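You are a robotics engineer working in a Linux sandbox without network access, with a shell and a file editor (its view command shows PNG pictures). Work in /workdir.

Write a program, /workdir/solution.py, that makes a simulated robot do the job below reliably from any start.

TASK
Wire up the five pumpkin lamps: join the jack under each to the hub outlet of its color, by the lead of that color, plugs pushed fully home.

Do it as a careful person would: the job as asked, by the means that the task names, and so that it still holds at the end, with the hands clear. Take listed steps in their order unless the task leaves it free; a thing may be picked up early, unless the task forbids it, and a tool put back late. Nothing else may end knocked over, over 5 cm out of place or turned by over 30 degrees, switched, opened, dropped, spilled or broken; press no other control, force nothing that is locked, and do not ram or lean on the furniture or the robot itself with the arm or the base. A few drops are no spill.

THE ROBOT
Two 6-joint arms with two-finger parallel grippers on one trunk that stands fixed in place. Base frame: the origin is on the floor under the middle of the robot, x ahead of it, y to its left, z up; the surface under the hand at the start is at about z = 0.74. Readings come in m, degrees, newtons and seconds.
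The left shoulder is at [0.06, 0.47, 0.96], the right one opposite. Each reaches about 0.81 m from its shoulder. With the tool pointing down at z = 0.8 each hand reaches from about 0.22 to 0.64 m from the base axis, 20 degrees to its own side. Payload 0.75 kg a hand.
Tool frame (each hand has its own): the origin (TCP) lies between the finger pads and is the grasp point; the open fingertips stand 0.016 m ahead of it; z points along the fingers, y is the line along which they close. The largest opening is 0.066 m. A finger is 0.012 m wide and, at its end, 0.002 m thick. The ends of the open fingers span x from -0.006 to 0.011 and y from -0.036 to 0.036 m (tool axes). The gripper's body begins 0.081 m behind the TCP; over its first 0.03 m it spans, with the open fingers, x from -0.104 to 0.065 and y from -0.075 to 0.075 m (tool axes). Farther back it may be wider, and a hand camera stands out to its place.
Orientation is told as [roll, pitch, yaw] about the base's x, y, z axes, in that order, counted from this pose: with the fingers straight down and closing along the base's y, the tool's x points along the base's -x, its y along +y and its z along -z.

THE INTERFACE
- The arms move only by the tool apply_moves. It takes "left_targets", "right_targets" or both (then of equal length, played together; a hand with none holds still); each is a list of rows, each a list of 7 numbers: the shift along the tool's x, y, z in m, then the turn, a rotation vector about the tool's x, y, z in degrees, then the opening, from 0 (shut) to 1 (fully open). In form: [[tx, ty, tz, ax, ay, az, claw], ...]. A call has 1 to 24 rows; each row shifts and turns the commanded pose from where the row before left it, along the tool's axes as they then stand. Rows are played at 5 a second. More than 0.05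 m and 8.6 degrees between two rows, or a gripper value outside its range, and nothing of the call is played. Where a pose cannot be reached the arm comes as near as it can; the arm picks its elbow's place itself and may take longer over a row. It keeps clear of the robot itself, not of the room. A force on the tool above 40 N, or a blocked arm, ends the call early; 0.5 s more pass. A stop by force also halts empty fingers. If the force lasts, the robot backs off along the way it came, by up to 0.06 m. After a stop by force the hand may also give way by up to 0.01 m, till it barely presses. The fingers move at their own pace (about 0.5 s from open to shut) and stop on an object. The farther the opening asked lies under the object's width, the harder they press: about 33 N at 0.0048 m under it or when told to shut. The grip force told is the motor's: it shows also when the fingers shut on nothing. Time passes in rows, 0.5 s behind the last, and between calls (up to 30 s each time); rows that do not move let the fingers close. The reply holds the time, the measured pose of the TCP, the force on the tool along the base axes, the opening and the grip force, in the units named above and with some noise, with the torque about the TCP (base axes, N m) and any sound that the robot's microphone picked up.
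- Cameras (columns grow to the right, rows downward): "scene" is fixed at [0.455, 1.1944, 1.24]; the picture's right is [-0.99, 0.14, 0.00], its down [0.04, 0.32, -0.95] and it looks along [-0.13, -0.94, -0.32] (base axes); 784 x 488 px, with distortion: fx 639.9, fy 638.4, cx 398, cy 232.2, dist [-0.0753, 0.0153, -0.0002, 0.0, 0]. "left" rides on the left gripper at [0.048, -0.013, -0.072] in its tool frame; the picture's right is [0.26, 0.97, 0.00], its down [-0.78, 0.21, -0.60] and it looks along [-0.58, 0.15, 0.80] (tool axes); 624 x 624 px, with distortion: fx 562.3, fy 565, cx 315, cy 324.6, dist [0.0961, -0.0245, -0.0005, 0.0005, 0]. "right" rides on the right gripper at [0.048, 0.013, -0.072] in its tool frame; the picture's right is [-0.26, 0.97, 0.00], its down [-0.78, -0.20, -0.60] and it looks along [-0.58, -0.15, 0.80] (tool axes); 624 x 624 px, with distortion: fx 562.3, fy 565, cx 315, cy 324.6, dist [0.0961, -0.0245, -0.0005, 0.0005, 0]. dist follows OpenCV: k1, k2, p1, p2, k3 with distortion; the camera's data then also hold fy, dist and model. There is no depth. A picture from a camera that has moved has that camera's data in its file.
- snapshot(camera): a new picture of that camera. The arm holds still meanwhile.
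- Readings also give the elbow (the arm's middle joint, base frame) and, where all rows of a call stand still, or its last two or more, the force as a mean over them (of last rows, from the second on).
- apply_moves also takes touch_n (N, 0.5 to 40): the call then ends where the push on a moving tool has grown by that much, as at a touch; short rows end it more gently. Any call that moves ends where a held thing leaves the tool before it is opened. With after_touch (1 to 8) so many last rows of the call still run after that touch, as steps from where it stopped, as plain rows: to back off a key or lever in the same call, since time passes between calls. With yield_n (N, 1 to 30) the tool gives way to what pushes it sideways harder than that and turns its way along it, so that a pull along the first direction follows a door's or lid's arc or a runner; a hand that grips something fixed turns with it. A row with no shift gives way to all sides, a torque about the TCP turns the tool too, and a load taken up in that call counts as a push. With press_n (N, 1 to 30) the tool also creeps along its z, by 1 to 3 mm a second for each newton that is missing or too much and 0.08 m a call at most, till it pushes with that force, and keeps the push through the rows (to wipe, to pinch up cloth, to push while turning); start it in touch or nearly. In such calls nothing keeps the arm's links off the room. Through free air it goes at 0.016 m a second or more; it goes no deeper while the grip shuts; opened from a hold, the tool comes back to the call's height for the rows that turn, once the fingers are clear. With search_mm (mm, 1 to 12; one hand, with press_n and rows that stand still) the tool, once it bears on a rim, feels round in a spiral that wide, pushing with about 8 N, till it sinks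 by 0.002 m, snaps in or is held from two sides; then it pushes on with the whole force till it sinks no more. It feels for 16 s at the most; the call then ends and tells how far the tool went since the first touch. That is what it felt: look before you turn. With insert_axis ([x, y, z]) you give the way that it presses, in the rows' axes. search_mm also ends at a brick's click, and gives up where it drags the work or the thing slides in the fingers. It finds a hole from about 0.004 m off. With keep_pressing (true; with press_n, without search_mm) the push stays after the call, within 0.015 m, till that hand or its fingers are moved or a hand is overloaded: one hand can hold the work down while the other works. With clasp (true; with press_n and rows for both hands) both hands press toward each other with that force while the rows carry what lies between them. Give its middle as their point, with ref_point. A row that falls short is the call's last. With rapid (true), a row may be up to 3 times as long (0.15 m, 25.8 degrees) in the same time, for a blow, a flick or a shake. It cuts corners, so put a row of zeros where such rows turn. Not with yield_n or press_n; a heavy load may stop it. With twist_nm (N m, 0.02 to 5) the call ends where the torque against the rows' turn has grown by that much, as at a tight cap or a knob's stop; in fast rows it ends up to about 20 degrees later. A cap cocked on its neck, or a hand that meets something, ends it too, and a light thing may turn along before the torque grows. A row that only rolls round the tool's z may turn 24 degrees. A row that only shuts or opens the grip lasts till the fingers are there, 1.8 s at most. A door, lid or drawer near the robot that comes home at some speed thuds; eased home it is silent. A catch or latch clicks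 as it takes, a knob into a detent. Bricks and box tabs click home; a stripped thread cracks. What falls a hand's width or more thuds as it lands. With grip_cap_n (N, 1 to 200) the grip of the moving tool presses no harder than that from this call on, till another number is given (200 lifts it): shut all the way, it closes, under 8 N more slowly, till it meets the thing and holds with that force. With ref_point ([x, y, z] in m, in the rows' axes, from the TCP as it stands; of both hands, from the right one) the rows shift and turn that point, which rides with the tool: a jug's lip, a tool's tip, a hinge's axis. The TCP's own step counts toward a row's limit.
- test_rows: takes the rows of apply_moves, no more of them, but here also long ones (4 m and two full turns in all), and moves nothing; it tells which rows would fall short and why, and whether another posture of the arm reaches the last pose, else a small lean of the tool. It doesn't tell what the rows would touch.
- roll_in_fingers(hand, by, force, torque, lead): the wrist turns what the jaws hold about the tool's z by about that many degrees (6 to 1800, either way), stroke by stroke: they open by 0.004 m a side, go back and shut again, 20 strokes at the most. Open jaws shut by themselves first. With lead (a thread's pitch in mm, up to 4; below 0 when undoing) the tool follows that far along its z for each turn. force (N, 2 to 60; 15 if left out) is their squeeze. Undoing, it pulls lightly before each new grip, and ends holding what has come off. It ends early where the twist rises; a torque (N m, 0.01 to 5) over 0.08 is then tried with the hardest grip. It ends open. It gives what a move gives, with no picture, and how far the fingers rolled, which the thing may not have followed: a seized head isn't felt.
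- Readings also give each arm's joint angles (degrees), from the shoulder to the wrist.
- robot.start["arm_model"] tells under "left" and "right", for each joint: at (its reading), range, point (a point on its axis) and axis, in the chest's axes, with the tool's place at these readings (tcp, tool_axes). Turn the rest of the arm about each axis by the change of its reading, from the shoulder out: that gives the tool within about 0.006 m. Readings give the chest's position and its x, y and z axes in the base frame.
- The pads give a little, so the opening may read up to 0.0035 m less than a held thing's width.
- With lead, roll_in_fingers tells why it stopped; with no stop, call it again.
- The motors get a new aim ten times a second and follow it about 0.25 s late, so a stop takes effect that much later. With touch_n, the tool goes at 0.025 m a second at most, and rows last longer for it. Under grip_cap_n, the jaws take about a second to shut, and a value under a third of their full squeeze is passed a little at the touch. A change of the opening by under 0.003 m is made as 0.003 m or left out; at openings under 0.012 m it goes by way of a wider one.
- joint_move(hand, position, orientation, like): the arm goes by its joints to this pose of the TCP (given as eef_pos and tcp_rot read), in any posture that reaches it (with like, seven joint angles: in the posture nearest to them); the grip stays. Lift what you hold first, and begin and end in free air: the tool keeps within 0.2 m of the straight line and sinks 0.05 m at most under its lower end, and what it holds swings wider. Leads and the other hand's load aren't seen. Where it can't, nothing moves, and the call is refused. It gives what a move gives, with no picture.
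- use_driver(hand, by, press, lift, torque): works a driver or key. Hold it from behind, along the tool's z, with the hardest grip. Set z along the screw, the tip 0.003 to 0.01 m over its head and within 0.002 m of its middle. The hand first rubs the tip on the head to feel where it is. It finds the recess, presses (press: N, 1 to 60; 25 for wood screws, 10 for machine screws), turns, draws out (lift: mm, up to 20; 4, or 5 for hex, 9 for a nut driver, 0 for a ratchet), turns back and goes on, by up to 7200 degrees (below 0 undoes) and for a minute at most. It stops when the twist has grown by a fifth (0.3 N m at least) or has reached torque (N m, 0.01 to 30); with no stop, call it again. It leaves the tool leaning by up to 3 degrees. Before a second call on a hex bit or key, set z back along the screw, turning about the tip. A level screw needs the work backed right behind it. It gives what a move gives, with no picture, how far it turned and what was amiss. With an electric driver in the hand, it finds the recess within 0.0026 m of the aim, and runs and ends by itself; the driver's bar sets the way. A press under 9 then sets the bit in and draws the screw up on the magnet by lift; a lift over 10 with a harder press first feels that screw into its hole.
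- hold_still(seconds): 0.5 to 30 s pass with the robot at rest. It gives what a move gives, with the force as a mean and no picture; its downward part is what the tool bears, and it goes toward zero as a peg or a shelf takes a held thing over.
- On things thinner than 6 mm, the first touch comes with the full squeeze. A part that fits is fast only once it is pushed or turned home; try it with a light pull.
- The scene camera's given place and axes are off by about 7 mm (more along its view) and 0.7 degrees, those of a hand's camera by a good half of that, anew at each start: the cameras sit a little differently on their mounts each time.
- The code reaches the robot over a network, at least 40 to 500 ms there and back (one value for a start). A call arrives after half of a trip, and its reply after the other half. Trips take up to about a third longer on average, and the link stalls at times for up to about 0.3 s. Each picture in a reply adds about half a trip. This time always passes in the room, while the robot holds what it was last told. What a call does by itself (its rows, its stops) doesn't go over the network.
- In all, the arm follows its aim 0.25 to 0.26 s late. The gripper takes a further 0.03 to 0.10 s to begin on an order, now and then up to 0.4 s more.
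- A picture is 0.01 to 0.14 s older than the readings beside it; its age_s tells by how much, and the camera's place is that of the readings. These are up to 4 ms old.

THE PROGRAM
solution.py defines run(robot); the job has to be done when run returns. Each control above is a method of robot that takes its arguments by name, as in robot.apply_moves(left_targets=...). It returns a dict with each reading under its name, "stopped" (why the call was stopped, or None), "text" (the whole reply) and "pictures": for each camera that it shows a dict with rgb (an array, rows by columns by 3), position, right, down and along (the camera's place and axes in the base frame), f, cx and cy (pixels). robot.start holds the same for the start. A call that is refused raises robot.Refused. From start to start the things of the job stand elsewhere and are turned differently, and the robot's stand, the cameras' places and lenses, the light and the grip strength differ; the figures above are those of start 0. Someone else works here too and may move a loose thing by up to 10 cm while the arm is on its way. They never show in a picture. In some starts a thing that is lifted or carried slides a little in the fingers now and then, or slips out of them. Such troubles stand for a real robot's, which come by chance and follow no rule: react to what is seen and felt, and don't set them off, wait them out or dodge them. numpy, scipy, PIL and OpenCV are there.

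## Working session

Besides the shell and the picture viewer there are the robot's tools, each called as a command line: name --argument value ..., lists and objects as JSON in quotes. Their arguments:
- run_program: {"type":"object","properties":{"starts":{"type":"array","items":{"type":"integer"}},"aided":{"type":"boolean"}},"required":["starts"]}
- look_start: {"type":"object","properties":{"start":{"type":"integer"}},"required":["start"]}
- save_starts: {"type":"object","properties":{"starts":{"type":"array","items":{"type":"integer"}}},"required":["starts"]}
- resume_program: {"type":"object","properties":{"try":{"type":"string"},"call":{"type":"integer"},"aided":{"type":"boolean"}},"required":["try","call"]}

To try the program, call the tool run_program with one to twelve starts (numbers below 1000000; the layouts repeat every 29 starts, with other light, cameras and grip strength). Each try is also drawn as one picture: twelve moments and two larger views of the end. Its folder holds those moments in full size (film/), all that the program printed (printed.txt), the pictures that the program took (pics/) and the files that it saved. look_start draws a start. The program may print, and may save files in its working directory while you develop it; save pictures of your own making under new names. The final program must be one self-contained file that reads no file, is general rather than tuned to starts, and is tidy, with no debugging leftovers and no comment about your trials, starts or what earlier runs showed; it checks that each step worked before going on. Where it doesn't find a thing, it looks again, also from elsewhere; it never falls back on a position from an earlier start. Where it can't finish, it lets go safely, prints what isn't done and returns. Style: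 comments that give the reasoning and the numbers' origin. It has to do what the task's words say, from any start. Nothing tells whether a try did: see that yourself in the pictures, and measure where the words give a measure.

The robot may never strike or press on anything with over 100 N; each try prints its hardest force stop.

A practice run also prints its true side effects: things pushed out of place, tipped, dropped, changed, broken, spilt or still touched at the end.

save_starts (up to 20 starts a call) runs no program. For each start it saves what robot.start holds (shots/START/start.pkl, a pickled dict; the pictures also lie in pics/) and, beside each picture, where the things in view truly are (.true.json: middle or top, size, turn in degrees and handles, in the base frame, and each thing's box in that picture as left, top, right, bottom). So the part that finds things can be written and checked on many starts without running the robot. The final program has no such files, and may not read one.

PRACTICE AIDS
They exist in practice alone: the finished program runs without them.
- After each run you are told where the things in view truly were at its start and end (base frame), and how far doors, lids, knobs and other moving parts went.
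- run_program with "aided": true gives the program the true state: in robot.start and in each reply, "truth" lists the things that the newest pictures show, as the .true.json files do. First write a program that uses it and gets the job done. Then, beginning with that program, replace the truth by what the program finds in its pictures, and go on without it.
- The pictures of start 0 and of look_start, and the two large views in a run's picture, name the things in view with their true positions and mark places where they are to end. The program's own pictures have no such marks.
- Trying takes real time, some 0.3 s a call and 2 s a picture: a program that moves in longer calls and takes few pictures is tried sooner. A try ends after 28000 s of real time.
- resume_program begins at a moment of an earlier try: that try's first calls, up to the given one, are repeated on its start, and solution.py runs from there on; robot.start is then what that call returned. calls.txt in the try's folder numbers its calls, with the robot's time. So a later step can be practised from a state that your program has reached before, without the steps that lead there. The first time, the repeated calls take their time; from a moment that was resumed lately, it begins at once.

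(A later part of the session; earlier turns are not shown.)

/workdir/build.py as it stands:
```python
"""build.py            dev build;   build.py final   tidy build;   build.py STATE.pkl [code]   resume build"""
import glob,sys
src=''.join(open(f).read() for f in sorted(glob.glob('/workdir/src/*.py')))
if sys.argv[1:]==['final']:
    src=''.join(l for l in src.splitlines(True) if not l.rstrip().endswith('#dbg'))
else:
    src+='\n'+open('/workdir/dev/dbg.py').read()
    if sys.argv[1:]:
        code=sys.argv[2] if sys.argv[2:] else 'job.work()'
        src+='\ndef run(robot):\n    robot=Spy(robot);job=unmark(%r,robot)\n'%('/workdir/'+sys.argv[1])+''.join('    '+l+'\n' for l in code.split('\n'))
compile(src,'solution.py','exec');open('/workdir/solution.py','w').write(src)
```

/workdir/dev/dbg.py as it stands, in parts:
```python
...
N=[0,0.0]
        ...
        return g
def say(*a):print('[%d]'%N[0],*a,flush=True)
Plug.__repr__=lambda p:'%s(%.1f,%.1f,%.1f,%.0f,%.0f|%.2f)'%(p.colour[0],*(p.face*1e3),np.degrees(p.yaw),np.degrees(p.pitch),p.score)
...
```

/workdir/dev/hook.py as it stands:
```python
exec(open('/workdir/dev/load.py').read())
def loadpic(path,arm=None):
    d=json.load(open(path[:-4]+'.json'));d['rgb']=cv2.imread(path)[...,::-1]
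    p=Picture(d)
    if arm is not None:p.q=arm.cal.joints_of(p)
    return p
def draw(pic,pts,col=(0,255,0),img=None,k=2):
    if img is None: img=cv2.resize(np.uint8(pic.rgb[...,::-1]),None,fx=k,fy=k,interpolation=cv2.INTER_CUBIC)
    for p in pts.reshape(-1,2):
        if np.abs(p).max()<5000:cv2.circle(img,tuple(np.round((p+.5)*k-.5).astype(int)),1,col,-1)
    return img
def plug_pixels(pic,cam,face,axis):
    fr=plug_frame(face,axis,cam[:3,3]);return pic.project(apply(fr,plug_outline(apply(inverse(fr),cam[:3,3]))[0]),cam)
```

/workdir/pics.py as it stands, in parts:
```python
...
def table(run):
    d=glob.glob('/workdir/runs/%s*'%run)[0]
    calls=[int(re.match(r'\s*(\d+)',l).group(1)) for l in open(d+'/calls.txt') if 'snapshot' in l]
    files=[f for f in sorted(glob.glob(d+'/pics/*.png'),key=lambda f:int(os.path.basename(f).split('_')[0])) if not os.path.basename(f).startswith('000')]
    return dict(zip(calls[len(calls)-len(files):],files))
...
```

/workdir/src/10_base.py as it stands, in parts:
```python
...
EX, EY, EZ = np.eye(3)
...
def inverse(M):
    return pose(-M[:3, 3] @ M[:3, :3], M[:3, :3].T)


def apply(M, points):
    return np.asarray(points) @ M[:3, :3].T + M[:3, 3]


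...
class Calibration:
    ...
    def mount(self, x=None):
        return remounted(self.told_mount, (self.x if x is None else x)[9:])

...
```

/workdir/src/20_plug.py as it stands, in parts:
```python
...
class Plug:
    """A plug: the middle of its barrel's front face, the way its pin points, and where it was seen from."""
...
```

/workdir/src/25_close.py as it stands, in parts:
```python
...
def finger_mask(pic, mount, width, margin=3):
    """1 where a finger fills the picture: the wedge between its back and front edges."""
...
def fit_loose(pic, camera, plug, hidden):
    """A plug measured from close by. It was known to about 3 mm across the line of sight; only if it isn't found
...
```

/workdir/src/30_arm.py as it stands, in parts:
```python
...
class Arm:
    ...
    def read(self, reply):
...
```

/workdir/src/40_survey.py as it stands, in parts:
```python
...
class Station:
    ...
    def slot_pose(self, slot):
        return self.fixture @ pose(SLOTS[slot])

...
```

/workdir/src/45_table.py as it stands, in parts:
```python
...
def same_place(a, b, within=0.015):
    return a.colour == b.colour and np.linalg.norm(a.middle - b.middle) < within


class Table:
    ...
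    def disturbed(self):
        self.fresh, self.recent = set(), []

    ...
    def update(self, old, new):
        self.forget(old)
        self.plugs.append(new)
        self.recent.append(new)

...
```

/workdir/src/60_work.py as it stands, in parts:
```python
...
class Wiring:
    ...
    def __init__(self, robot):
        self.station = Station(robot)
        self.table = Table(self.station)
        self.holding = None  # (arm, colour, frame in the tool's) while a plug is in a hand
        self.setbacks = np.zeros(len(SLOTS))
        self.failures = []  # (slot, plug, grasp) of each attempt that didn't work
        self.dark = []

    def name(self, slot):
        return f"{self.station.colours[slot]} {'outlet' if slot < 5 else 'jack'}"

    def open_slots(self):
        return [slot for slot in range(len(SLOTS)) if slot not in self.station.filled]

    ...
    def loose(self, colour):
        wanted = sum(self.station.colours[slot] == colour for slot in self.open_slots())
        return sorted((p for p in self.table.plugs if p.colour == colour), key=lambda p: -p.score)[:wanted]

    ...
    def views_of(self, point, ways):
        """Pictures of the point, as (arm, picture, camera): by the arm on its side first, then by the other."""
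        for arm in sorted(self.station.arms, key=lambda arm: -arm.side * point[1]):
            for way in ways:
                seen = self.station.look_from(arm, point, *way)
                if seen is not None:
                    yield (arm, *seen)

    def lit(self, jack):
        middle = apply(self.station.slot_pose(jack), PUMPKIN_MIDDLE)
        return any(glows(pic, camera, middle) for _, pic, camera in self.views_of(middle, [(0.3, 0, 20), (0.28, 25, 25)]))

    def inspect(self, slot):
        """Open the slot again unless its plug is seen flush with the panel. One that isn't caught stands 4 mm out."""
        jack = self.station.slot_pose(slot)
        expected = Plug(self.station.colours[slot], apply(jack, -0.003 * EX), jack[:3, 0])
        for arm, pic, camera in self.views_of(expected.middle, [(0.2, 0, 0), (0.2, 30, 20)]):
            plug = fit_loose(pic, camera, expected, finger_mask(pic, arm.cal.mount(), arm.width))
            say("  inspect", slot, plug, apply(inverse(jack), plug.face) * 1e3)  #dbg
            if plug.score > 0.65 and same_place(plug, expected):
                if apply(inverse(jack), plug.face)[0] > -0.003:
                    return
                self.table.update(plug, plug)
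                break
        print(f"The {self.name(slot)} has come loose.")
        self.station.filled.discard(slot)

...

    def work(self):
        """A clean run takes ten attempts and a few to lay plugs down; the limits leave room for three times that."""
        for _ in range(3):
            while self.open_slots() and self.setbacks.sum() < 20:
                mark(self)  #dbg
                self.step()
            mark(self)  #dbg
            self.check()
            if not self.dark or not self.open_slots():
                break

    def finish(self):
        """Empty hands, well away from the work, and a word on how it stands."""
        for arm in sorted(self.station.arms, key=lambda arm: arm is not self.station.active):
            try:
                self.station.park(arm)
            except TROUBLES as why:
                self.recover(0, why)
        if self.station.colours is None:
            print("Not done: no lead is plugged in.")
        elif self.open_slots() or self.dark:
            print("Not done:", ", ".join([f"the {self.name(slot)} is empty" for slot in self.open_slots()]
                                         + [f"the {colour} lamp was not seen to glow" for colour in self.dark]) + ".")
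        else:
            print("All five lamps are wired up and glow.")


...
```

```bash
cd /workdir && grep -v "   push\|   line\|  down" runs/022_start1/printed.txt | cut -c1-200
```

```text
[576]   lamp 6 11
[579]   lamp 7 13
[579] lit 5 False
[582]   lamp 9 1
[582] lit 6 True
[586]   lamp 11 1
[586] lit 7 True
[589]   lamp 6 9
[592]   lamp 3 9
[592] lit 8 False
[595]   lamp 8 11
[598]   lamp 10 12
[598] lit 9 False
[599] empty 0.0
[600] mark t=821 [0, 1, 2, 3, 4, 6, 7]
[603] view [y(364.6,162.7,746.3,31,1|0.91), g(496.9,186.5,746.2,27,-49|0.62)]
[606] view [g(506.8,186.4,746.1,2,0|0.98), y(362.3,161.6,746.0,42,-1|0.97)]
[609] view []
[613] view [o(356.1,-148.1,746.0,-57,0|0.98)]
[616] view [o(356.2,-148.7,746.0,-57,0|0.88)]
[619] view []
[619] == slot 8 green jack None
[619]   tow [470.9 185.2 746. ] g(434.5,182.7,741.8,-177,-0|1.00) [-95.5  -4.    0. ] ('left', np.float64(-0.3490658503988659), False)
[630]   width 0.0022
[635] mark t=872 [0, 1, 2, 3, 4, 6, 7]
[639] view [y(364.6,162.6,746.4,31,1|0.96), g(408.0,185.0,746.0,-3,-0|0.89)]
[642] view [y(362.3,161.8,746.0,42,-1|1.00), g(407.7,185.2,746.0,-3,-0|0.98)]
[642] == slot 8 green jack (g(407.7,185.2,746.0,-3,-0|0.98), 'left', array([-0.8,  0. ,  0.6]), 'lean 0', True)
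[646]   seen g(406.6,184.0,746.7,-3,0|0.96) was g(407.7,185.2,746.0,-3,-0|0.98) green
[650]   width 0.0107
[653]   held [-1.3 -0.2  1.8] [0.  0.  0.2] bite 6.8 score 0.91 w 0.0107
[657]   held [-1.8 -0.2  2. ] [-0.  -0.2  0.5] bite 7.0 score 0.87 w 0.0107
[657]   rings [ 1.4  0.5 -0.8] [ 0  0  0  0  0  0  0  0 70  0] lean 0 [ 43.   30.8  98.4 -49.   32.4  77.3]
[680]    end [ 2.2 -0.8 -0.5] False [-28.5  11.3   5.1]
[684]   held [-2.3 -0.1  2.9] [-0.  -5.4  0.7] bite 6.6 score 0.88 w 0.0107
[684]   rings [-1.   0.3 -0.4] [ 0  0  0  0  0  0  0  0 29  0] lean 0 [ 42.6  31.   97.6 -49.4  32.   77.1]
[702]   !! ['heard: snap']
[702]    end [ 8.3 -0.4  0.9] True [-16.3   7.5   2.4]
The green jack is plugged.
[705] mark t=963 [0, 1, 2, 3, 4, 6, 7, 8]
[708] view [y(380.4,173.5,746.2,4,0|0.98)]
[712] view [o(356.4,-148.1,746.1,-57,0|1.00)]
[712] == slot 5 yellow jack (y(380.4,173.5,746.2,4,0|0.98), 'left', array([-0.8,  0. ,  0.6]), 'lean 0', False)
[717]   seen y(378.3,172.0,746.1,10,-16|0.88) was y(380.4,173.5,746.2,4,0|0.98) yellow
[720]   seen y(378.3,172.0,746.7,10,-16|0.98) was y(378.3,172.0,746.1,10,-16|0.88) yellow
[724]   width 0.0107
[725]   spot y(392.5,-120.0,746.0,-60,0|1.00) 0.5728696409209796
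[731] mark t=1008 [0, 1, 2, 3, 4, 6, 7, 8]
[735] view [o(356.2,-147.7,746.1,-57,0|0.98), y(390.8,-106.5,746.0,-49,-1|0.98)]
[735] == slot 5 yellow jack (y(390.8,-106.5,746.0,-49,-1|0.98), 'right', array([-0.8,  0. ,  0.6]), 'lean 0', True)
[739]   seen y(388.6,-105.5,746.3,-52,-13|0.94) was y(390.8,-106.5,746.0,-49,-1|0.98) yellow
[742]   seen y(388.4,-105.0,747.0,-52,-14|0.97) was y(388.6,-105.5,746.3,-52,-13|0.94) yellow
[746]   width 0.0107
[749]   held [0.7 0.  0.8] [ 0.  -0.9 -0.1] bite 5.5 score 0.93 w 0.0107
[753]   held [-0.2  0.1  1.2] [-0.  -0.8  0. ] bite 6.0 score 0.92 w 0.0107
[753]   rings [-2.2 -0.1  0.8] [ 0  0  0  0  0 62  0  0  0  0] lean 0 [ 39.2  26.4 105.1 -47.1  28.3  79.2]
[774]   !! ['heard: snap']
[774]    end [ 9.5  0.1 -0.9] True [-16.9  -5.5  -0.4]
The yellow jack is plugged.
[777] mark t=1069 [0, 1, 2, 3, 4, 5, 6, 7, 8]
[780] view [o(356.3,-148.0,746.0,-57,0|1.00)]
[780] == slot 9 orange jack (o(356.3,-148.0,746.0,-57,0|1.00), 'left', array([-0.8,  0. ,  0.6]), 'lean 0', True)
[785]   seen o(355.2,-148.0,746.1,-57,-0|1.00) was o(356.3,-148.0,746.0,-57,0|1.00) orange
[790]   width 0.0107
[793]   held [ 0.2 -0.1  0.3] [ 0.  -1.3 -0.4] bite 4.9 score 0.87 w 0.0107
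[797]   held [-1.2 -0.2  0.7] [ 0.  -2.  -0.2] bite 5.2 score 0.91 w 0.0110
[797]   rings [-1.   0.5  0.2] [ 0  0  0  0  0  0  0  0  0 69] lean 7 [ 30.9  21.6 113.9 -56.7  27.9  73.3]
[814]   !! ['heard: snap']
[814]    end [ 9.1 -0.4  0. ] True [-13.5   3.7   5. ]
The orange jack is plugged.
[817] mark t=1121 [0, 1, 2, 3, 4, 5, 6, 7, 8, 9]
[821]   lamp 10 0
[824]   lamp 9 1
[828]   lamp 11 1
[831]   lamp 16 0
[834]   lamp 10 0
[834] (g(493.0,142.7,770.0,-0,0|1.00), <<run_path>.Grasp object at 0x7f12951f13d0>, True)
[838]   seen g(490.6,142.7,770.9,1,1|1.00) was g(493.0,142.7,770.0,-0,0|1.00) green
[842]   width 0.011
[843]   !! ['heard: pop']
[844] took [ 2.9 -3.7 -3.4]
[844]   spot g(412.5,280.0,746.0,80,0|1.00) 0.29375999664297914
[850] mark t=1162 [0, 1, 2, 3, 4, 5, 6, 7, 8, 9]
[854]   lamp 10 0
[857]   lamp 8 1
[861]   lamp 11 0
[864]   lamp 6 10
[867]   lamp 3 9
[870]   inspect 4 g(499.3,144.8,770.5,-4,0|0.51) [6.3 2.2 0.5]
[873]   inspect 4 g(493.0,135.3,769.5,2,-4|0.56) [ 0.1 -7.3 -0.5]
The green outlet has come loose.
[876]   inspect 8 g(550.3,176.1,826.5,-0,1|0.98) [-2.2 -0.3  2.2]
[879]   lamp 6 0
[879] mark t=1198 [0, 1, 2, 3, 5, 6, 7, 8, 9]
[882] view [g(413.5,263.2,746.1,69,0|1.00)]
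[882] == slot 4 green outlet (g(413.5,263.2,746.1,69,0|1.00), 'left', array([-0.8,  0. ,  0.6]), 'lean 0', True)
[886]   seen g(413.1,260.6,746.4,69,0|1.00) was g(413.5,263.2,746.1,69,0|1.00) green
[890]   width 0.011
[893]   held [ 1.2 -0.2  1.9] [ 0.  -1.2 -0.5] bite 6.6 score 0.96 w 0.0110
[897]   held [ 0.9 -0.   0.9] [0.  2.1 0.4] bite 6.5 score 0.89 w 0.0110
[897]   rings [-0.6  0.  -0.1] [ 0  0  0  4 70  0  0  0 28  0] lean 0 [ 51.9  35.3 102.7 -58.9  32.3  97.2]
[923]   !! ['heard: snap']
[923]    end [ 8.5 -0.4  1.8] True [-20.9   6.5  -1.8]
The green outlet is plugged.
[926] mark t=1250 [0, 1, 2, 3, 4, 5, 6, 7, 8, 9]
[930]   lamp 10 0
[933]   lamp 9 1
[937]   lamp 10 0
[940]   lamp 18 0
[943]   lamp 9 0
All five lamps are wired up and glow.
```

```bash
cd /workdir && python3 - <<'E'
p='src/60_work.py';s=open(p).read()
a=s.index('    def inspect(self, slot):');b=s.index('    def work(self):')
s=s[:a]+'''    def stands_out(self, slot):
        """(How far the slot's plug stands out from the panel, that plug), or (inf, None) if it isn't there."""
        jack = self.station.slot_pose(slot)
        expected = Plug(self.station.colours[slot], apply(jack, -0.003 * EX), jack[:3, 0])
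        for arm, pic, camera in self.views_of(expected.middle, [(0.2, 0, 0), (0.2, 30, 20)]):
            plug = fit_loose(pic, camera, expected, finger_mask(pic, arm.cal.mount(), arm.width))
            say("  inspect", slot, plug, apply(inverse(jack), plug.face) * 1e3)  #dbg
            if plug.score > 0.7 and same_place(plug, expected, 0.01):
                return -apply(inverse(jack), plug.face)[0], plug
        return np.inf, None

    def check(self):
        """A later pull on a cord may have undone earlier work. The hub is switched on, so a lamp glows once both
        of its plugs are home. Where one stays dark, the end that stands out farther is to be plugged anew."""
        station = self.station
        self.table.disturbed()
        for jack in range(5, 10):
            ends = [station.colours.index(station.colours[jack]), jack]
            if station.filled.issuperset(ends) and not self.lit(jack):
                _, plug, slot = max(((*self.stands_out(slot), slot) for slot in ends), key=lambda end: end[0])
                print(f"The {station.colours[slot]} lamp is dark: the plug in the {self.name(slot)} has come loose.")
                station.filled.discard(slot)
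                if plug is not None:
                    self.table.update(plug, plug)

'''+s[b:]
s=s.replace('''            if not self.dark or not self.open_slots():
                break
''','''            if not self.open_slots():
                break
''')
s=s.replace("        self.dark = []\n","")
a=s.index('        elif self.open_slots() or self.dark:');b=s.index('        else:\n            print("All five')
s=s[:a]+'''        elif self.open_slots():
            print("Not done:", ", ".join(f"the {self.name(slot)}" for slot in self.open_slots()) + ".")
'''+s[b:]
open(p,'w').write(s)
p='dev/dbg.py';s=open(p).read()
s=s.replace("def say(*a):print('[%d]'%N[0],*a,flush=True)","""import os,builtins
def say(*a):
    if 'runs' in os.getcwd() or os.getcwd()!='/workdir':
        with open('log.txt','a') as f:builtins.print('[%d]'%N[0],*a,file=f)
    else:builtins.print('[%d]'%N[0],*a,flush=True)
def print(*a,**k):
    if os.getcwd()!='/workdir':say('PRINT',*a)
    if os.getcwd()=='/workdir' or 'is plugged' not in str(a[0]):builtins.print(*a,**k)""")
open(p,'w').write(s)
E
sed -i 's#printed.txt#log.txt#' dev/e2.py; python3 build.py
```

```text
(no output)
```

run_program --starts '[4,5,6,7,8,9,10,11,12,13]'

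```text
start 4: the program ran to its end; ended at 1768 s after 1214 calls; force stops 3, the hardest at 40 N; side effects: none; picture: runs/023_start4/film.png
truly, at the start (base frame, m): orange lead middle [0.383, -0.271, 0.744]; orange lead plug middle [0.282, -0.372, 0.746], turned 155.0 degrees; orange lead plug middle [0.316, -0.4, 0.746], turned 154.0 degrees; green lead middle [0.424, 0.39, 0.742]; green lead plug middle [0.415, 0.246, 0.746], turned 46.0 degrees; green lead plug middle [0.456, 0.249, 0.746], turned 178.0 degrees; white lead middle [0.309, -0.265, 0.742]; white lead plug middle [0.254, -0.132, 0.746], turned 39.0 degrees; white lead plug middle [0.294, -0.121, 0.746], turned -174.0 degrees; purple lead middle [0.405, 0.122, 0.742]; purple lead plug middle [0.365, 0.0, 0.746], turned 145.0 degrees; purple lead plug middle [0.399, -0.024, 0.746], turned 143.0 degrees; yellow lead middle [0.284, 0.205, 0.742]; yellow lead plug middle [0.267, 0.349, 0.746], turned 175.0 degrees; yellow lead plug middle [0.309, 0.348, 0.746], turned 174.0 degrees; battery hub switch middle [0.523, -0.096, 0.802], slid to 0.012 (shut 0.0, open 0.012)
truly, at the end (base frame, m): orange lead middle [0.396, 0.06, 0.763]; orange lead plug middle [0.437, 0.244, 0.749], turned 149.0 degrees; orange lead plug middle [0.476, 0.048, 0.77], turned -90.0 degrees; green lead middle [0.415, 0.196, 0.771]; green lead plug middle [0.536, 0.13, 0.824], turned -100.0 degrees; green lead plug middle [0.472, 0.096, 0.768], turned -113.0 degrees; white lead middle [0.375, -0.025, 0.767]; white lead plug middle [0.536, 0.0, 0.824], turned 90.0 degrees; white lead plug middle [0.476, -0.096, 0.77], turned 91.0 degrees; purple lead middle [0.392, -0.082, 0.763]; purple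 lead plug middle [0.476, 0.0, 0.77], turned 95.0 degrees; purple lead plug middle [0.536, -0.13, 0.824], turned -113.0 degrees; yellow lead middle [0.415, -0.12, 0.778]; yellow lead plug middle [0.533, -0.259, 0.824], turned 88.0 degrees; yellow lead plug middle [0.476, -0.048, 0.77], turned -88.0 degrees; battery hub switch middle [0.523, -0.096, 0.802], slid to 0.012 (shut 0.0, open 0.012)
truly, parts that move: battery hub switch slides from 0 (shut) to 12 (open) mm: 12 at the start, 12 to 12 on the way, 12 at the end
Setback: the right arm was stopped: stopped in row 8 (right hand): the held thing left the tool; the commanded pose is now the measured one.
Setback: the fingers missed the yellow cord.
Setback: the fingers missed the yellow cord.
Setback: the orange plug needs another grip.
Setback: the orange plug slipped out of the fingers.
Setback: the fingers missed the yellow cord.
Setback: the plug didn't go into the orange jack.
Setback: the orange plug is not where it was seen.
Setback: the right arm was stopped: stopped in row 1 (right hand): the force on the tool passed its limit at 40 N (the readings are from after the stop); the commanded pose is now the measured one.
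Setback: the orange plug is not where it was seen.
Setback: the right arm was stopped: stopped in row 1 (right hand): the force on the tool passed its limit at 40 N (the readings are from after the stop); the commanded pose is now the measured one.
Setback: the plug didn't go into the orange jack.
Setback: the right arm was stopped: stopped in row 1 (right hand): the force on the tool passed its limit at 40 N (the readings are from after the stop); the commanded pose is now the measured one.
The white lamp is dark: the plug in the white jack has come loose.
Not done: the yellow jack, the white jack, the orange jack.

start 5: the program ran to its end; ended at 904 s after 640 calls; force stops 0; side effects: none; picture: runs/023_start5/film.png
truly, at the start (base frame, m): orange lead middle [0.406, -0.138, 0.742]; orange lead plug middle [0.382, -0.281, 0.746], turned 176.0 degrees; orange lead plug middle [0.424, -0.282, 0.746], turned 176.0 degrees; green lead middle [0.372, 0.375, 0.743]; green lead plug middle [0.382, 0.228, 0.746], turned -1.0 degrees; green lead plug middle [0.42, 0.244, 0.746], turned -159.0 degrees; white lead middle [0.414, -0.276, 0.742]; white lead plug middle [0.403, -0.132, 0.746], turned 15.0 degrees; white lead plug middle [0.445, -0.135, 0.746], turned 170.0 degrees; purple lead middle [0.364, 0.161, 0.743]; purple lead plug middle [0.339, 0.02, 0.746], turned 5.0 degrees; purple lead plug middle [0.382, 0.016, 0.746], turned -1.0 degrees; yellow lead middle [0.325, 0.265, 0.743]; yellow lead plug middle [0.259, 0.394, 0.746], turned -161.0 degrees; yellow lead plug middle [0.299, 0.408, 0.746], turned -162.0 degrees; battery hub switch middle [0.523, -0.046, 0.802], slid to 0.012 (shut 0.0, open 0.012)
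truly, at the end (base frame, m): orange lead middle [0.44, 0.134, 0.786]; orange lead plug middle [0.536, 0.31, 0.824], turned 94.0 degrees; orange lead plug middle [0.476, 0.097, 0.77], turned -85.0 degrees; green lead middle [0.415, 0.237, 0.763]; green lead plug middle [0.536, 0.18, 0.823], turned 109.0 degrees; green lead plug middle [0.476, 0.146, 0.77], turned 100.0 degrees; white lead middle [0.388, 0.01, 0.765]; white lead plug middle [0.476, -0.045, 0.77], turned 87.0 degrees; white lead plug middle [0.536, 0.049, 0.824], turned 92.0 degrees; purple lead middle [0.449, 0.028, 0.778]; purple lead plug middle [0.476, 0.049, 0.77], turned 102.0 degrees; yellow lead middle [0.447, -0.051, 0.792]; yellow lead plug middle [0.476, 0.002, 0.77], turned 96.0 degrees
truly, parts that move: battery hub switch slides from 0 (shut) to 12 (open) mm: 12 at the start, 12 to 12 on the way, 12 at the end
Setback: the yellow plug is not where it was seen.
All five lamps are wired up and glow.

start 6: the program ran to its end; ended at 1180 s after 746 calls; force stops 0; side effects: none; picture: runs/023_start6/film.png
truly, at the start (base frame, m): orange lead middle [0.277, -0.249, 0.742]; orange lead plug middle [0.236, -0.387, 0.746], turned 169.0 degrees; orange lead plug middle [0.278, -0.393, 0.746], turned 168.0 degrees; green lead middle [0.306, 0.282, 0.742]; green lead plug middle [0.237, 0.154, 0.746], turned -6.0 degrees; green lead plug middle [0.276, 0.14, 0.746], turned 154.0 degrees; white lead middle [0.425, -0.252, 0.742]; white lead plug middle [0.386, -0.123, 0.746], turned 27.0 degrees; white lead plug middle [0.424, -0.104, 0.746], turned -157.0 degrees; purple lead middle [0.304, 0.094, 0.742]; purple lead plug middle [0.263, -0.045, 0.746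], turned 167.0 degrees; purple lead plug middle [0.304, -0.051, 0.746], turned 167.0 degrees; yellow lead middle [0.287, 0.41, 0.742]; yellow lead plug middle [0.298, 0.555, 0.746], turned 163.0 degrees; yellow lead plug middle [0.339, 0.545, 0.746], turned 163.0 degrees; battery hub switch middle [0.473, -0.046, 0.802], slid to 0.012 (shut 0.0, open 0.012)
truly, at the end (base frame, m): orange lead middle [0.378, 0.137, 0.794]; orange lead plug middle [0.486, 0.309, 0.824], turned 91.0 degrees; orange lead plug middle [0.426, 0.097, 0.77], turned -87.0 degrees; green lead middle [0.364, 0.239, 0.771]; green lead plug middle [0.426, 0.146, 0.77], turned -86.0 degrees; green lead plug middle [0.486, 0.18, 0.824], turned 85.0 degrees; white lead middle [0.405, -0.099, 0.779]; white lead plug middle [0.425, -0.047, 0.77], turned 98.0 degrees; white lead plug middle [0.483, 0.05, 0.824], turned 84.0 degrees; purple lead middle [0.37, 0.013, 0.793]; purple lead plug middle [0.426, 0.05, 0.77], turned 106.0 degrees; purple lead plug middle [0.486, -0.079, 0.823], turned 97.0 degrees; yellow lead middle [0.346, -0.098, 0.775]; yellow lead plug middle [0.486, -0.21, 0.824], turned 69.0 degrees; yellow lead plug middle [0.426, 0.003, 0.77], turned -95.0 degrees; battery hub switch middle [0.473, -0.046, 0.802], slid to 0.012 (shut 0.0, open 0.012)
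truly, parts that move: battery hub switch slides from 0 (shut) to 12 (open) mm: 12 at the start, 12 to 12 on the way, 12 at the end
Setback: the purple plug needs another grip.
Setback: the plug didn't go into the yellow jack.
All five lamps are wired up and glow.

start 7: the program ran to its end; ended at 2272 s after 1511 calls; force stops 1, the hardest at 41 N; side effects: none; picture: runs/023_start7/film.png
truly, at the start (base frame, m): orange lead middle [0.214, -0.371, 0.742]; green lead middle [0.327, 0.367, 0.742]; green lead plug middle [0.356, 0.225, 0.746], turned 32.0 degrees; green lead plug middle [0.395, 0.239, 0.746], turned -166.0 degrees; white lead middle [0.368, -0.464, 0.742]; white lead plug middle [0.422, -0.329, 0.746], turned -9.0 degrees; white lead plug middle [0.459, -0.35, 0.746], turned 144.0 degrees; purple lead middle [0.329, -0.031, 0.742]; purple lead plug middle [0.328, -0.175, 0.746], turned -175.0 degrees; purple lead plug middle [0.369, -0.169, 0.746], turned -176.0 degrees; yellow lead middle [0.209, 0.245, 0.742]; yellow lead plug middle [0.188, 0.388, 0.746], turned 176.0 degrees; yellow lead plug middle [0.23, 0.388, 0.746], turned 176.0 degrees; battery hub switch middle [0.473, -0.146, 0.802], slid to 0.012 (shut 0.0, open 0.012)
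truly, at the end (base frame, m): orange lead middle [0.415, 0.152, 0.787]; orange lead plug middle [0.486, 0.209, 0.824], turned 92.0 degrees; orange lead plug middle [0.426, -0.002, 0.77], turned -98.0 degrees; green lead middle [0.392, 0.149, 0.759]; green lead plug middle [0.486, 0.08, 0.823], turned -116.0 degrees; green lead plug middle [0.427, 0.046, 0.77], turned -93.0 degrees; white lead middle [0.441, 0.164, 0.805]; white lead plug middle [0.408, 0.129, 0.756], turned -9.0 degrees; white lead plug middle [0.344, 0.046, 0.753], turned 125.0 degrees; purple lead middle [0.427, 0.137, 0.787]; purple lead plug middle [0.367, 0.15, 0.749], turned -48.0 degrees; purple lead plug middle [0.426, -0.048, 0.77], turned -96.0 degrees; yellow lead middle [0.258, -0.295, 0.743]; yellow lead plug middle [0.486, -0.31, 0.824], turned -88.0 degrees
truly, parts that move: battery hub switch slides from 0 (shut) to 12 (open) mm: 12 at the start, 12 to 12 on the way, 12 at the end
Setback: the orange plug is not where it was seen.
Setback: the orange plug needs another grip.
Setback: the fingers missed the yellow cord.
Setback: the orange plug needs another grip.
Setback: the fingers missed the yellow cord.
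Setback: the orange plug needs another grip.
Setback: the left arm was stopped: stopped in row 1 (left hand): the force on the tool passed its limit at 41 N (the readings are from after the stop); the commanded pose is now the measured one.
Setback: the fingers missed the orange cord.
Setback: the plug didn't go into the orange jack.
Setback: the orange plug needs another grip.
Setback: the plug didn't go into the orange jack.
The yellow lamp is dark: the plug in the yellow outlet has come loose.
The purple lamp is dark: the plug in the purple jack has come loose.
The white lamp is dark: the plug in the white outlet has come loose.
Setback: the yellow lead is not to be seen.
Not done: the white outlet, the yellow outlet, the purple jack.

start 8: the program ran to its end; ended at 1075 s after 764 calls; force stops 0; side effects: none; picture: runs/023_start8/film.png
truly, at the start (base frame, m): orange lead middle [0.298, -0.213, 0.742]; orange lead plug middle [0.259, -0.352, 0.746], turned 170.0 degrees; orange lead plug middle [0.3, -0.357, 0.746], turned 169.0 degrees; green lead middle [0.464, 0.3, 0.742]; green lead plug middle [0.37, 0.189, 0.746], turned -20.0 degrees; green lead plug middle [0.406, 0.167, 0.746], turned 142.0 degrees; white lead middle [0.384, -0.394, 0.742]; white lead plug middle [0.424, -0.254, 0.746], turned -3.0 degrees; white lead plug middle [0.462, -0.272, 0.746], turned 150.0 degrees; purple lead middle [0.423, 0.037, 0.742]; purple lead plug middle [0.356, -0.082, 0.746], turned 141.0 degrees; purple lead plug middle [0.39, -0.106, 0.746], turned 142.0 degrees; yellow lead middle [0.285, 0.181, 0.742]; yellow lead plug middle [0.264, 0.324, 0.746], turned 176.0 degrees; yellow lead plug middle [0.306, 0.324, 0.746], turned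 176.0 degrees; battery hub switch middle [0.523, -0.146, 0.802], slid to 0.012 (shut 0.0, open 0.012)
truly, at the end (base frame, m): orange lead middle [0.444, 0.025, 0.788]; orange lead plug middle [0.536, 0.21, 0.823], turned -103.0 degrees; orange lead plug middle [0.475, -0.003, 0.77], turned -85.0 degrees; green lead middle [0.387, 0.025, 0.765]; green lead plug middle [0.536, 0.08, 0.823], turned -108.0 degrees; green lead plug middle [0.476, 0.046, 0.77], turned 98.0 degrees; white lead middle [0.403, -0.049, 0.773]; white lead plug middle [0.536, -0.05, 0.824], turned -45.0 degrees; purple lead middle [0.408, -0.121, 0.776]; purple lead plug middle [0.476, -0.05, 0.77], turned 92.0 degrees; purple lead plug middle [0.536, -0.18, 0.824], turned 98.0 degrees; yellow lead middle [0.433, -0.15, 0.782]; yellow lead plug middle [0.536, -0.309, 0.823], turned 160.0 degrees; yellow lead plug middle [0.476, -0.098, 0.769], turned -86.0 degrees; battery hub switch middle [0.523, -0.146, 0.802], slid to 0.012 (shut 0.0, open 0.012)
truly, parts that move: battery hub switch slides from 0 (shut) to 12 (open) mm: 12 at the start, 12 to 12 on the way, 12 at the end
Setback: the purple plug needs another grip.
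The orange lamp is dark: the plug in the orange jack has come loose.
Setback: the orange plug is not where it was seen.
Setback: the orange plug needs another grip.
All five lamps are wired up and glow.

start 9: the program ran to its end; ended at 1141 s after 675 calls; force stops 0; side effects: none; picture: runs/023_start9/film.png
truly, at the start (base frame, m): orange lead middle [0.311, -0.158, 0.742]; orange lead plug middle [0.275, -0.298, 0.746], turned 168.0 degrees; orange lead plug middle [0.317, -0.303, 0.746], turned 173.0 degrees; green lead middle [0.223, 0.217, 0.733]; green lead plug middle [0.26, 0.078, 0.746], turned -154.0 degrees; green lead plug middle [0.298, 0.096, 0.746], turned -154.0 degrees; white lead middle [0.488, -0.35, 0.742]; white lead plug middle [0.463, -0.22, 0.746], turned 40.0 degrees; white lead plug middle [0.501, -0.203, 0.746], turned -160.0 degrees; purple lead middle [0.389, 0.099, 0.742]; purple lead plug middle [0.291, -0.009, 0.746], turned 141.0 degrees; purple lead plug middle [0.325, -0.029, 0.746], turned 142.0 degrees; yellow lead middle [0.341, 0.242, 0.742]; yellow lead plug middle [0.287, 0.376, 0.746], turned -172.0 degrees; yellow lead plug middle [0.328, 0.386, 0.746], turned -171.0 degrees; battery hub switch middle [0.523, -0.096, 0.802], slid to 0.012 (shut 0.0, open 0.012)
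truly, at the end (base frame, m): orange lead middle [0.423, 0.109, 0.787]; orange lead plug middle [0.476, 0.048, 0.77], turned -86.0 degrees; orange lead plug middle [0.536, 0.26, 0.824], turned 88.0 degrees; green lead middle [0.379, 0.102, 0.772]; green lead plug middle [0.536, 0.13, 0.823], turned -92.0 degrees; green lead plug middle [0.476, 0.096, 0.77], turned -91.0 degrees; white lead middle [0.386, -0.018, 0.77]; white lead plug middle [0.536, 0.0, 0.823], turned 57.0 degrees; white lead plug middle [0.476, -0.096, 0.769], turned 9.0 degrees; purple lead middle [0.393, -0.079, 0.762]; purple lead plug middle [0.476, 0.0, 0.77], turned 89.0 degrees; purple lead plug middle [0.536, -0.13, 0.824], turned 90.0 degrees; yellow lead middle [0.418, -0.095, 0.788]; yellow lead plug middle [0.536, -0.26, 0.823], turned -51.0 degrees; yellow lead plug middle [0.476, -0.048, 0.769], turned -83.0 degrees; battery hub switch middle [0.523, -0.096, 0.802], slid to 0.012 (shut 0.0, open 0.012)
truly, parts that move: battery hub switch slides from 0 (shut) to 12 (open) mm: 12 at the start, 12 to 12 on the way, 12 at the end
All five lamps are wired up and glow.

start 10: the program ran to its end; ended at 1018 s after 636 calls; force stops 0; side effects: none; picture: runs/023_start10/film.png
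truly, at the start (base frame, m): orange lead middle [0.33, -0.375, 0.742]; orange lead plug middle [0.394, -0.506, 0.746], turned -148.0 degrees; orange lead plug middle [0.428, -0.482, 0.746], turned -150.0 degrees; green lead middle [0.39, 0.387, 0.742]; green lead plug middle [0.356, 0.246, 0.746], turned 10.0 degrees; green lead plug middle [0.398, 0.242, 0.746], turned 175.0 degrees; white lead middle [0.502, -0.416, 0.742]; white lead plug middle [0.429, -0.291, 0.746], turned 44.0 degrees; white lead plug middle [0.468, -0.276, 0.746], turned -163.0 degrees; purple lead middle [0.331, 0.086, 0.742]; purple lead plug middle [0.374, -0.053, 0.746], turned -168.0 degrees; purple lead plug middle [0.411, -0.034, 0.746], turned -158.0 degrees; yellow lead middle [0.324, 0.189, 0.744]; yellow lead plug middle [0.254, 0.315, 0.746], turned -156.0 degrees; yellow lead plug middle [0.293, 0.331, 0.746], turned -159.0 degrees; battery hub switch middle [0.523, -0.096, 0.802], slid to 0.012 (shut 0.0, open 0.012)
truly, at the end (base frame, m): orange lead middle [0.455, 0.14, 0.791]; orange lead plug middle [0.476, 0.048, 0.77], turned -89.0 degrees; orange lead plug middle [0.536, 0.259, 0.823], turned 102.0 degrees; green lead middle [0.408, 0.18, 0.762]; green lead plug middle [0.537, 0.13, 0.824], turned -91.0 degrees; green lead plug middle [0.476, 0.096, 0.77], turned -98.0 degrees; white lead middle [0.456, 0.045, 0.793]; white lead plug middle [0.476, -0.095, 0.77], turned 91.0 degrees; white lead plug middle [0.536, 0.0, 0.823], turned 81.0 degrees; purple lead middle [0.388, -0.071, 0.76]; purple lead plug middle [0.536, -0.129, 0.823], turned 108.0 degrees; purple lead plug middle [0.476, 0.0, 0.77], turned -92.0 degrees; yellow lead middle [0.396, -0.176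, 0.768]; yellow lead plug middle [0.536, -0.26, 0.824], turned -33.0 degrees; yellow lead plug middle [0.476, -0.048, 0.77], turned -86.0 degrees; battery hub switch middle [0.523, -0.096, 0.802], slid to 0.012 (shut 0.0, open 0.012)
truly, parts that move: battery hub switch slides from 0 (shut) to 12 (open) mm: 12 at the start, 12 to 12 on the way, 12 at the end
All five lamps are wired up and glow.

start 11: the program ran to its end; ended at 996 s after 762 calls; force stops 0; side effects: none; picture: runs/023_start11/film.png
truly, at the start (base frame, m): orange lead middle [0.415, -0.404, 0.743]; orange lead plug middle [0.39, -0.55, 0.746], turned -96.0 degrees; orange lead plug middle [0.433, -0.543, 0.746], turned -8.0 degrees; green lead middle [0.425, 0.31, 0.742]; green lead plug middle [0.457, 0.169, 0.746], turned 34.0 degrees; green lead plug middle [0.496, 0.184, 0.746], turned -164.0 degrees; white lead middle [0.409, -0.421, 0.744]; white lead plug middle [0.484, -0.302, 0.746], turned -179.0 degrees; white lead plug middle [0.516, -0.319, 0.746], turned -41.0 degrees; purple lead middle [0.446, -0.08, 0.742]; purple lead plug middle [0.388, -0.203, 0.746], turned 144.0 degrees; purple lead plug middle [0.423, -0.226, 0.746], turned 145.0 degrees; yellow lead middle [0.283, 0.136, 0.742]; yellow lead plug middle [0.285, 0.281, 0.746], turned 167.0 degrees; yellow lead plug middle [0.326, 0.274, 0.746], turned 166.0 degrees; battery hub switch middle [0.523, -0.146, 0.802], slid to 0.012 (shut 0.0, open 0.012)
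truly, at the end (base frame, m): orange lead middle [0.429, 0.05, 0.783]; orange lead plug middle [0.476, -0.003, 0.77], turned -61.0 degrees; orange lead plug middle [0.536, 0.211, 0.823], turned -85.0 degrees; green lead middle [0.395, 0.121, 0.768]; green lead plug middle [0.536, 0.08, 0.823], turned -108.0 degrees; green lead plug middle [0.476, 0.046, 0.77], turned 100.0 degrees; white lead middle [0.393, -0.05, 0.763]; white lead plug middle [0.476, -0.146, 0.77], turned 58.0 degrees; white lead plug middle [0.536, -0.05, 0.824], turned -85.0 degrees; purple lead middle [0.46, -0.13, 0.766]; purple lead plug middle [0.536, -0.18, 0.824], turned -86.0 degrees; purple lead plug middle [0.476, -0.05, 0.77], turned -90.0 degrees; yellow lead middle [0.432, -0.148, 0.776]; yellow lead plug middle [0.536, -0.31, 0.823], turned -81.0 degrees; yellow lead plug middle [0.477, -0.098, 0.77], turned -89.0 degrees; battery hub switch middle [0.523, -0.146, 0.802], slid to 0.012 (shut 0.0, open 0.012)
truly, parts that move: battery hub switch slides from 0 (shut) to 12 (open) mm: 12 at the start, 12 to 12 on the way, 12 at the end
Setback: the plug didn't go into the yellow outlet.
All five lamps are wired up and glow.

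start 12: the program ran to its end; ended at 1326 s after 858 calls; force stops 0; side effects: none; picture: runs/023_start12/film.png
truly, at the start (base frame, m): orange lead middle [0.259, -0.285, 0.742]; orange lead plug middle [0.269, -0.429, 0.746], turned -171.0 degrees; orange lead plug middle [0.31, -0.42, 0.746], turned -171.0 degrees; green lead middle [0.473, 0.382, 0.742]; green lead plug middle [0.46, 0.238, 0.746], turned 16.0 degrees; green lead plug middle [0.502, 0.24, 0.746], turned -177.0 degrees; white lead middle [0.438, -0.311, 0.742]; white lead plug middle [0.472, -0.171, 0.746], turned 0.0 degrees; white lead plug middle [0.511, -0.186, 0.746], turned 153.0 degrees; purple lead middle [0.338, -0.056, 0.742]; purple lead plug middle [0.38, -0.194, 0.746], turned -154.0 degrees; purple lead plug middle [0.418, -0.176, 0.746], turned -158.0 degrees; yellow lead middle [0.328, 0.174, 0.742]; yellow lead plug middle [0.283, 0.312, 0.746], turned -174.0 degrees; yellow lead plug middle [0.325, 0.319, 0.746], turned -175.0 degrees; battery hub switch middle [0.523, -0.096, 0.802], slid to 0.012 (shut 0.0, open 0.012)
truly, at the end (base frame, m): orange lead middle [0.453, 0.111, 0.801]; orange lead plug middle [0.536, 0.259, 0.824], turned 64.0 degrees; orange lead plug middle [0.476, 0.048, 0.77], turned -97.0 degrees; green lead middle [0.46, 0.065, 0.79]; green lead plug middle [0.476, 0.096, 0.771], turned 89.0 degrees; green lead plug middle [0.534, 0.13, 0.824], turned -96.0 degrees; white lead middle [0.413, -0.09, 0.767]; white lead plug middle [0.476, -0.096, 0.77], turned -82.0 degrees; white lead plug middle [0.536, -0.001, 0.824], turned -88.0 degrees; purple lead middle [0.386, -0.114, 0.765]; purple lead plug middle [0.536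, -0.13, 0.824], turned 95.0 degrees; purple lead plug middle [0.476, -0.001, 0.77], turned -173.0 degrees; yellow lead middle [0.464, -0.083, 0.81]; yellow lead plug middle [0.476, -0.048, 0.77], turned -91.0 degrees; yellow lead plug middle [0.536, -0.259, 0.824], turned 86.0 degrees; battery hub switch middle [0.523, -0.096, 0.802], slid to 0.012 (shut 0.0, open 0.012)
truly, parts that move: battery hub switch slides from 0 (shut) to 12 (open) mm: 12 at the start, 12 to 12 on the way, 12 at the end
Setback: the plug didn't go into the yellow jack.
The white lamp is dark: the plug in the white jack has come loose.
The green lamp is dark: the plug in the green outlet has come loose.
Setback: the white cord offers no hold.
Setback: the white cord offers no hold.
Setback: the white cord offers no hold.
Setback: the white cord offers no hold.
Setback: the white cord offers no hold.
Setback: the white cord offers no hold.
Setback: the white cord offers no hold.
Setback: the white cord offers no hold.
Setback: the white cord offers no hold.
Setback: the white cord offers no hold.
Setback: the white cord offers no hold.
Setback: the white cord offers no hold.
Not done: the white jack.

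start 13: the program ran to its end; ended at 2073 s after 1668 calls; force stops 8, the hardest at 43 N; side effects: none; picture: runs/023_start13/film.png
truly, at the start (base frame, m): orange lead middle [0.401, -0.323, 0.743]; orange lead plug middle [0.386, -0.467, 0.746], turned -179.0 degrees; orange lead plug middle [0.427, -0.465, 0.746], turned -176.0 degrees; green lead middle [0.305, 0.144, 0.743]; green lead plug middle [0.27, 0.005, 0.746], turned -5.0 degrees; green lead plug middle [0.311, -0.002, 0.746], turned -4.0 degrees; white lead middle [0.337, -0.332, 0.742]; white lead plug middle [0.251, -0.217, 0.746], turned 50.0 degrees; white lead plug middle [0.288, -0.198, 0.746], turned 22.0 degrees; purple lead middle [0.372, -0.174, 0.743]; purple lead plug middle [0.433, -0.305, 0.746], turned 25.0 degrees; purple lead plug middle [0.466, -0.283, 0.746], turned -152.0 degrees; yellow lead middle [0.334, 0.2, 0.743]; yellow lead plug middle [0.262, 0.324, 0.746], turned -164.0 degrees; yellow lead plug middle [0.302, 0.342, 0.746], turned -159.0 degrees; battery hub switch middle [0.523, -0.196, 0.802], slid to 0.012 (shut 0.0, open 0.012)
truly, at the end (base frame, m): orange lead middle [0.464, -0.001, 0.804]; orange lead plug middle [0.536, 0.16, 0.824], turned 90.0 degrees; orange lead plug middle [0.477, -0.052, 0.77], turned -94.0 degrees; green lead middle [0.42, -0.067, 0.796]; green lead plug middle [0.536, 0.03, 0.824], turned -167.0 degrees; green lead plug middle [0.477, -0.004, 0.77], turned 92.0 degrees; white lead middle [0.276, -0.217, 0.7]; white lead plug middle [0.476, -0.196, 0.77], turned -84.0 degrees; purple lead middle [0.421, -0.13, 0.771]; purple lead plug middle [0.536, -0.229, 0.824], turned 93.0 degrees; purple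 lead plug middle [0.476, -0.1, 0.77], turned 82.0 degrees; yellow lead middle [0.463, -0.224, 0.808]; yellow lead plug middle [0.536, -0.36, 0.825], turned 88.0 degrees; yellow lead plug middle [0.476, -0.148, 0.77], turned 91.0 degrees; battery hub switch middle [0.523, -0.196, 0.802], slid to 0.012 (shut 0.0, open 0.012)
truly, parts that move: battery hub switch slides from 0 (shut) to 12 (open) mm: 12 at the start, 12 to 12 on the way, 12 at the end
Setback: the right arm was stopped: stopped in row 2 (right hand): the force on the tool passed its limit at 43 N (the readings are from after the stop); the commanded pose is now the measured one.
Setback: the right arm was stopped: stopped in row 1 (right hand): the force on the tool passed its limit at 40 N (the readings are from after the stop); the commanded pose is now the measured one.
Setback: the right arm was stopped: stopped in row 1 (right hand): the force on the tool passed its limit at 40 N (the readings are from after the stop); the commanded pose is now the measured one.
Setback: the right arm was stopped: stopped in row 1 (right hand): the force on the tool passed its limit at 40 N (the readings are from after the stop); the commanded pose is now the measured one.
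Setback: the right arm was stopped: stopped in row 1 (right hand): the force on the tool passed its limit at 40 N (the readings are from after the stop); the commanded pose is now the measured one.
Setback: the right arm was stopped: stopped in row 1 (right hand): the force on the tool passed its limit at 40 N (the readings are from after the stop); the commanded pose is now the measured one.
Setback: the fingers missed the white cord.
Setback: the right arm was stopped: stopped in row 1 (right hand): the force on the tool passed its limit at 40 N (the readings are from after the stop); the commanded pose is now the measured one.
Setback: the right arm was stopped: stopped in row 2 (right hand): the force on the tool passed its limit at 41 N (the readings are from after the stop); the commanded pose is now the measured one.
Not done: the white jack.
```

```bash
ls /workdir/runs/023_start4 | head -5
```

```text
calls.txt
film
film.png
log.txt
pics
```

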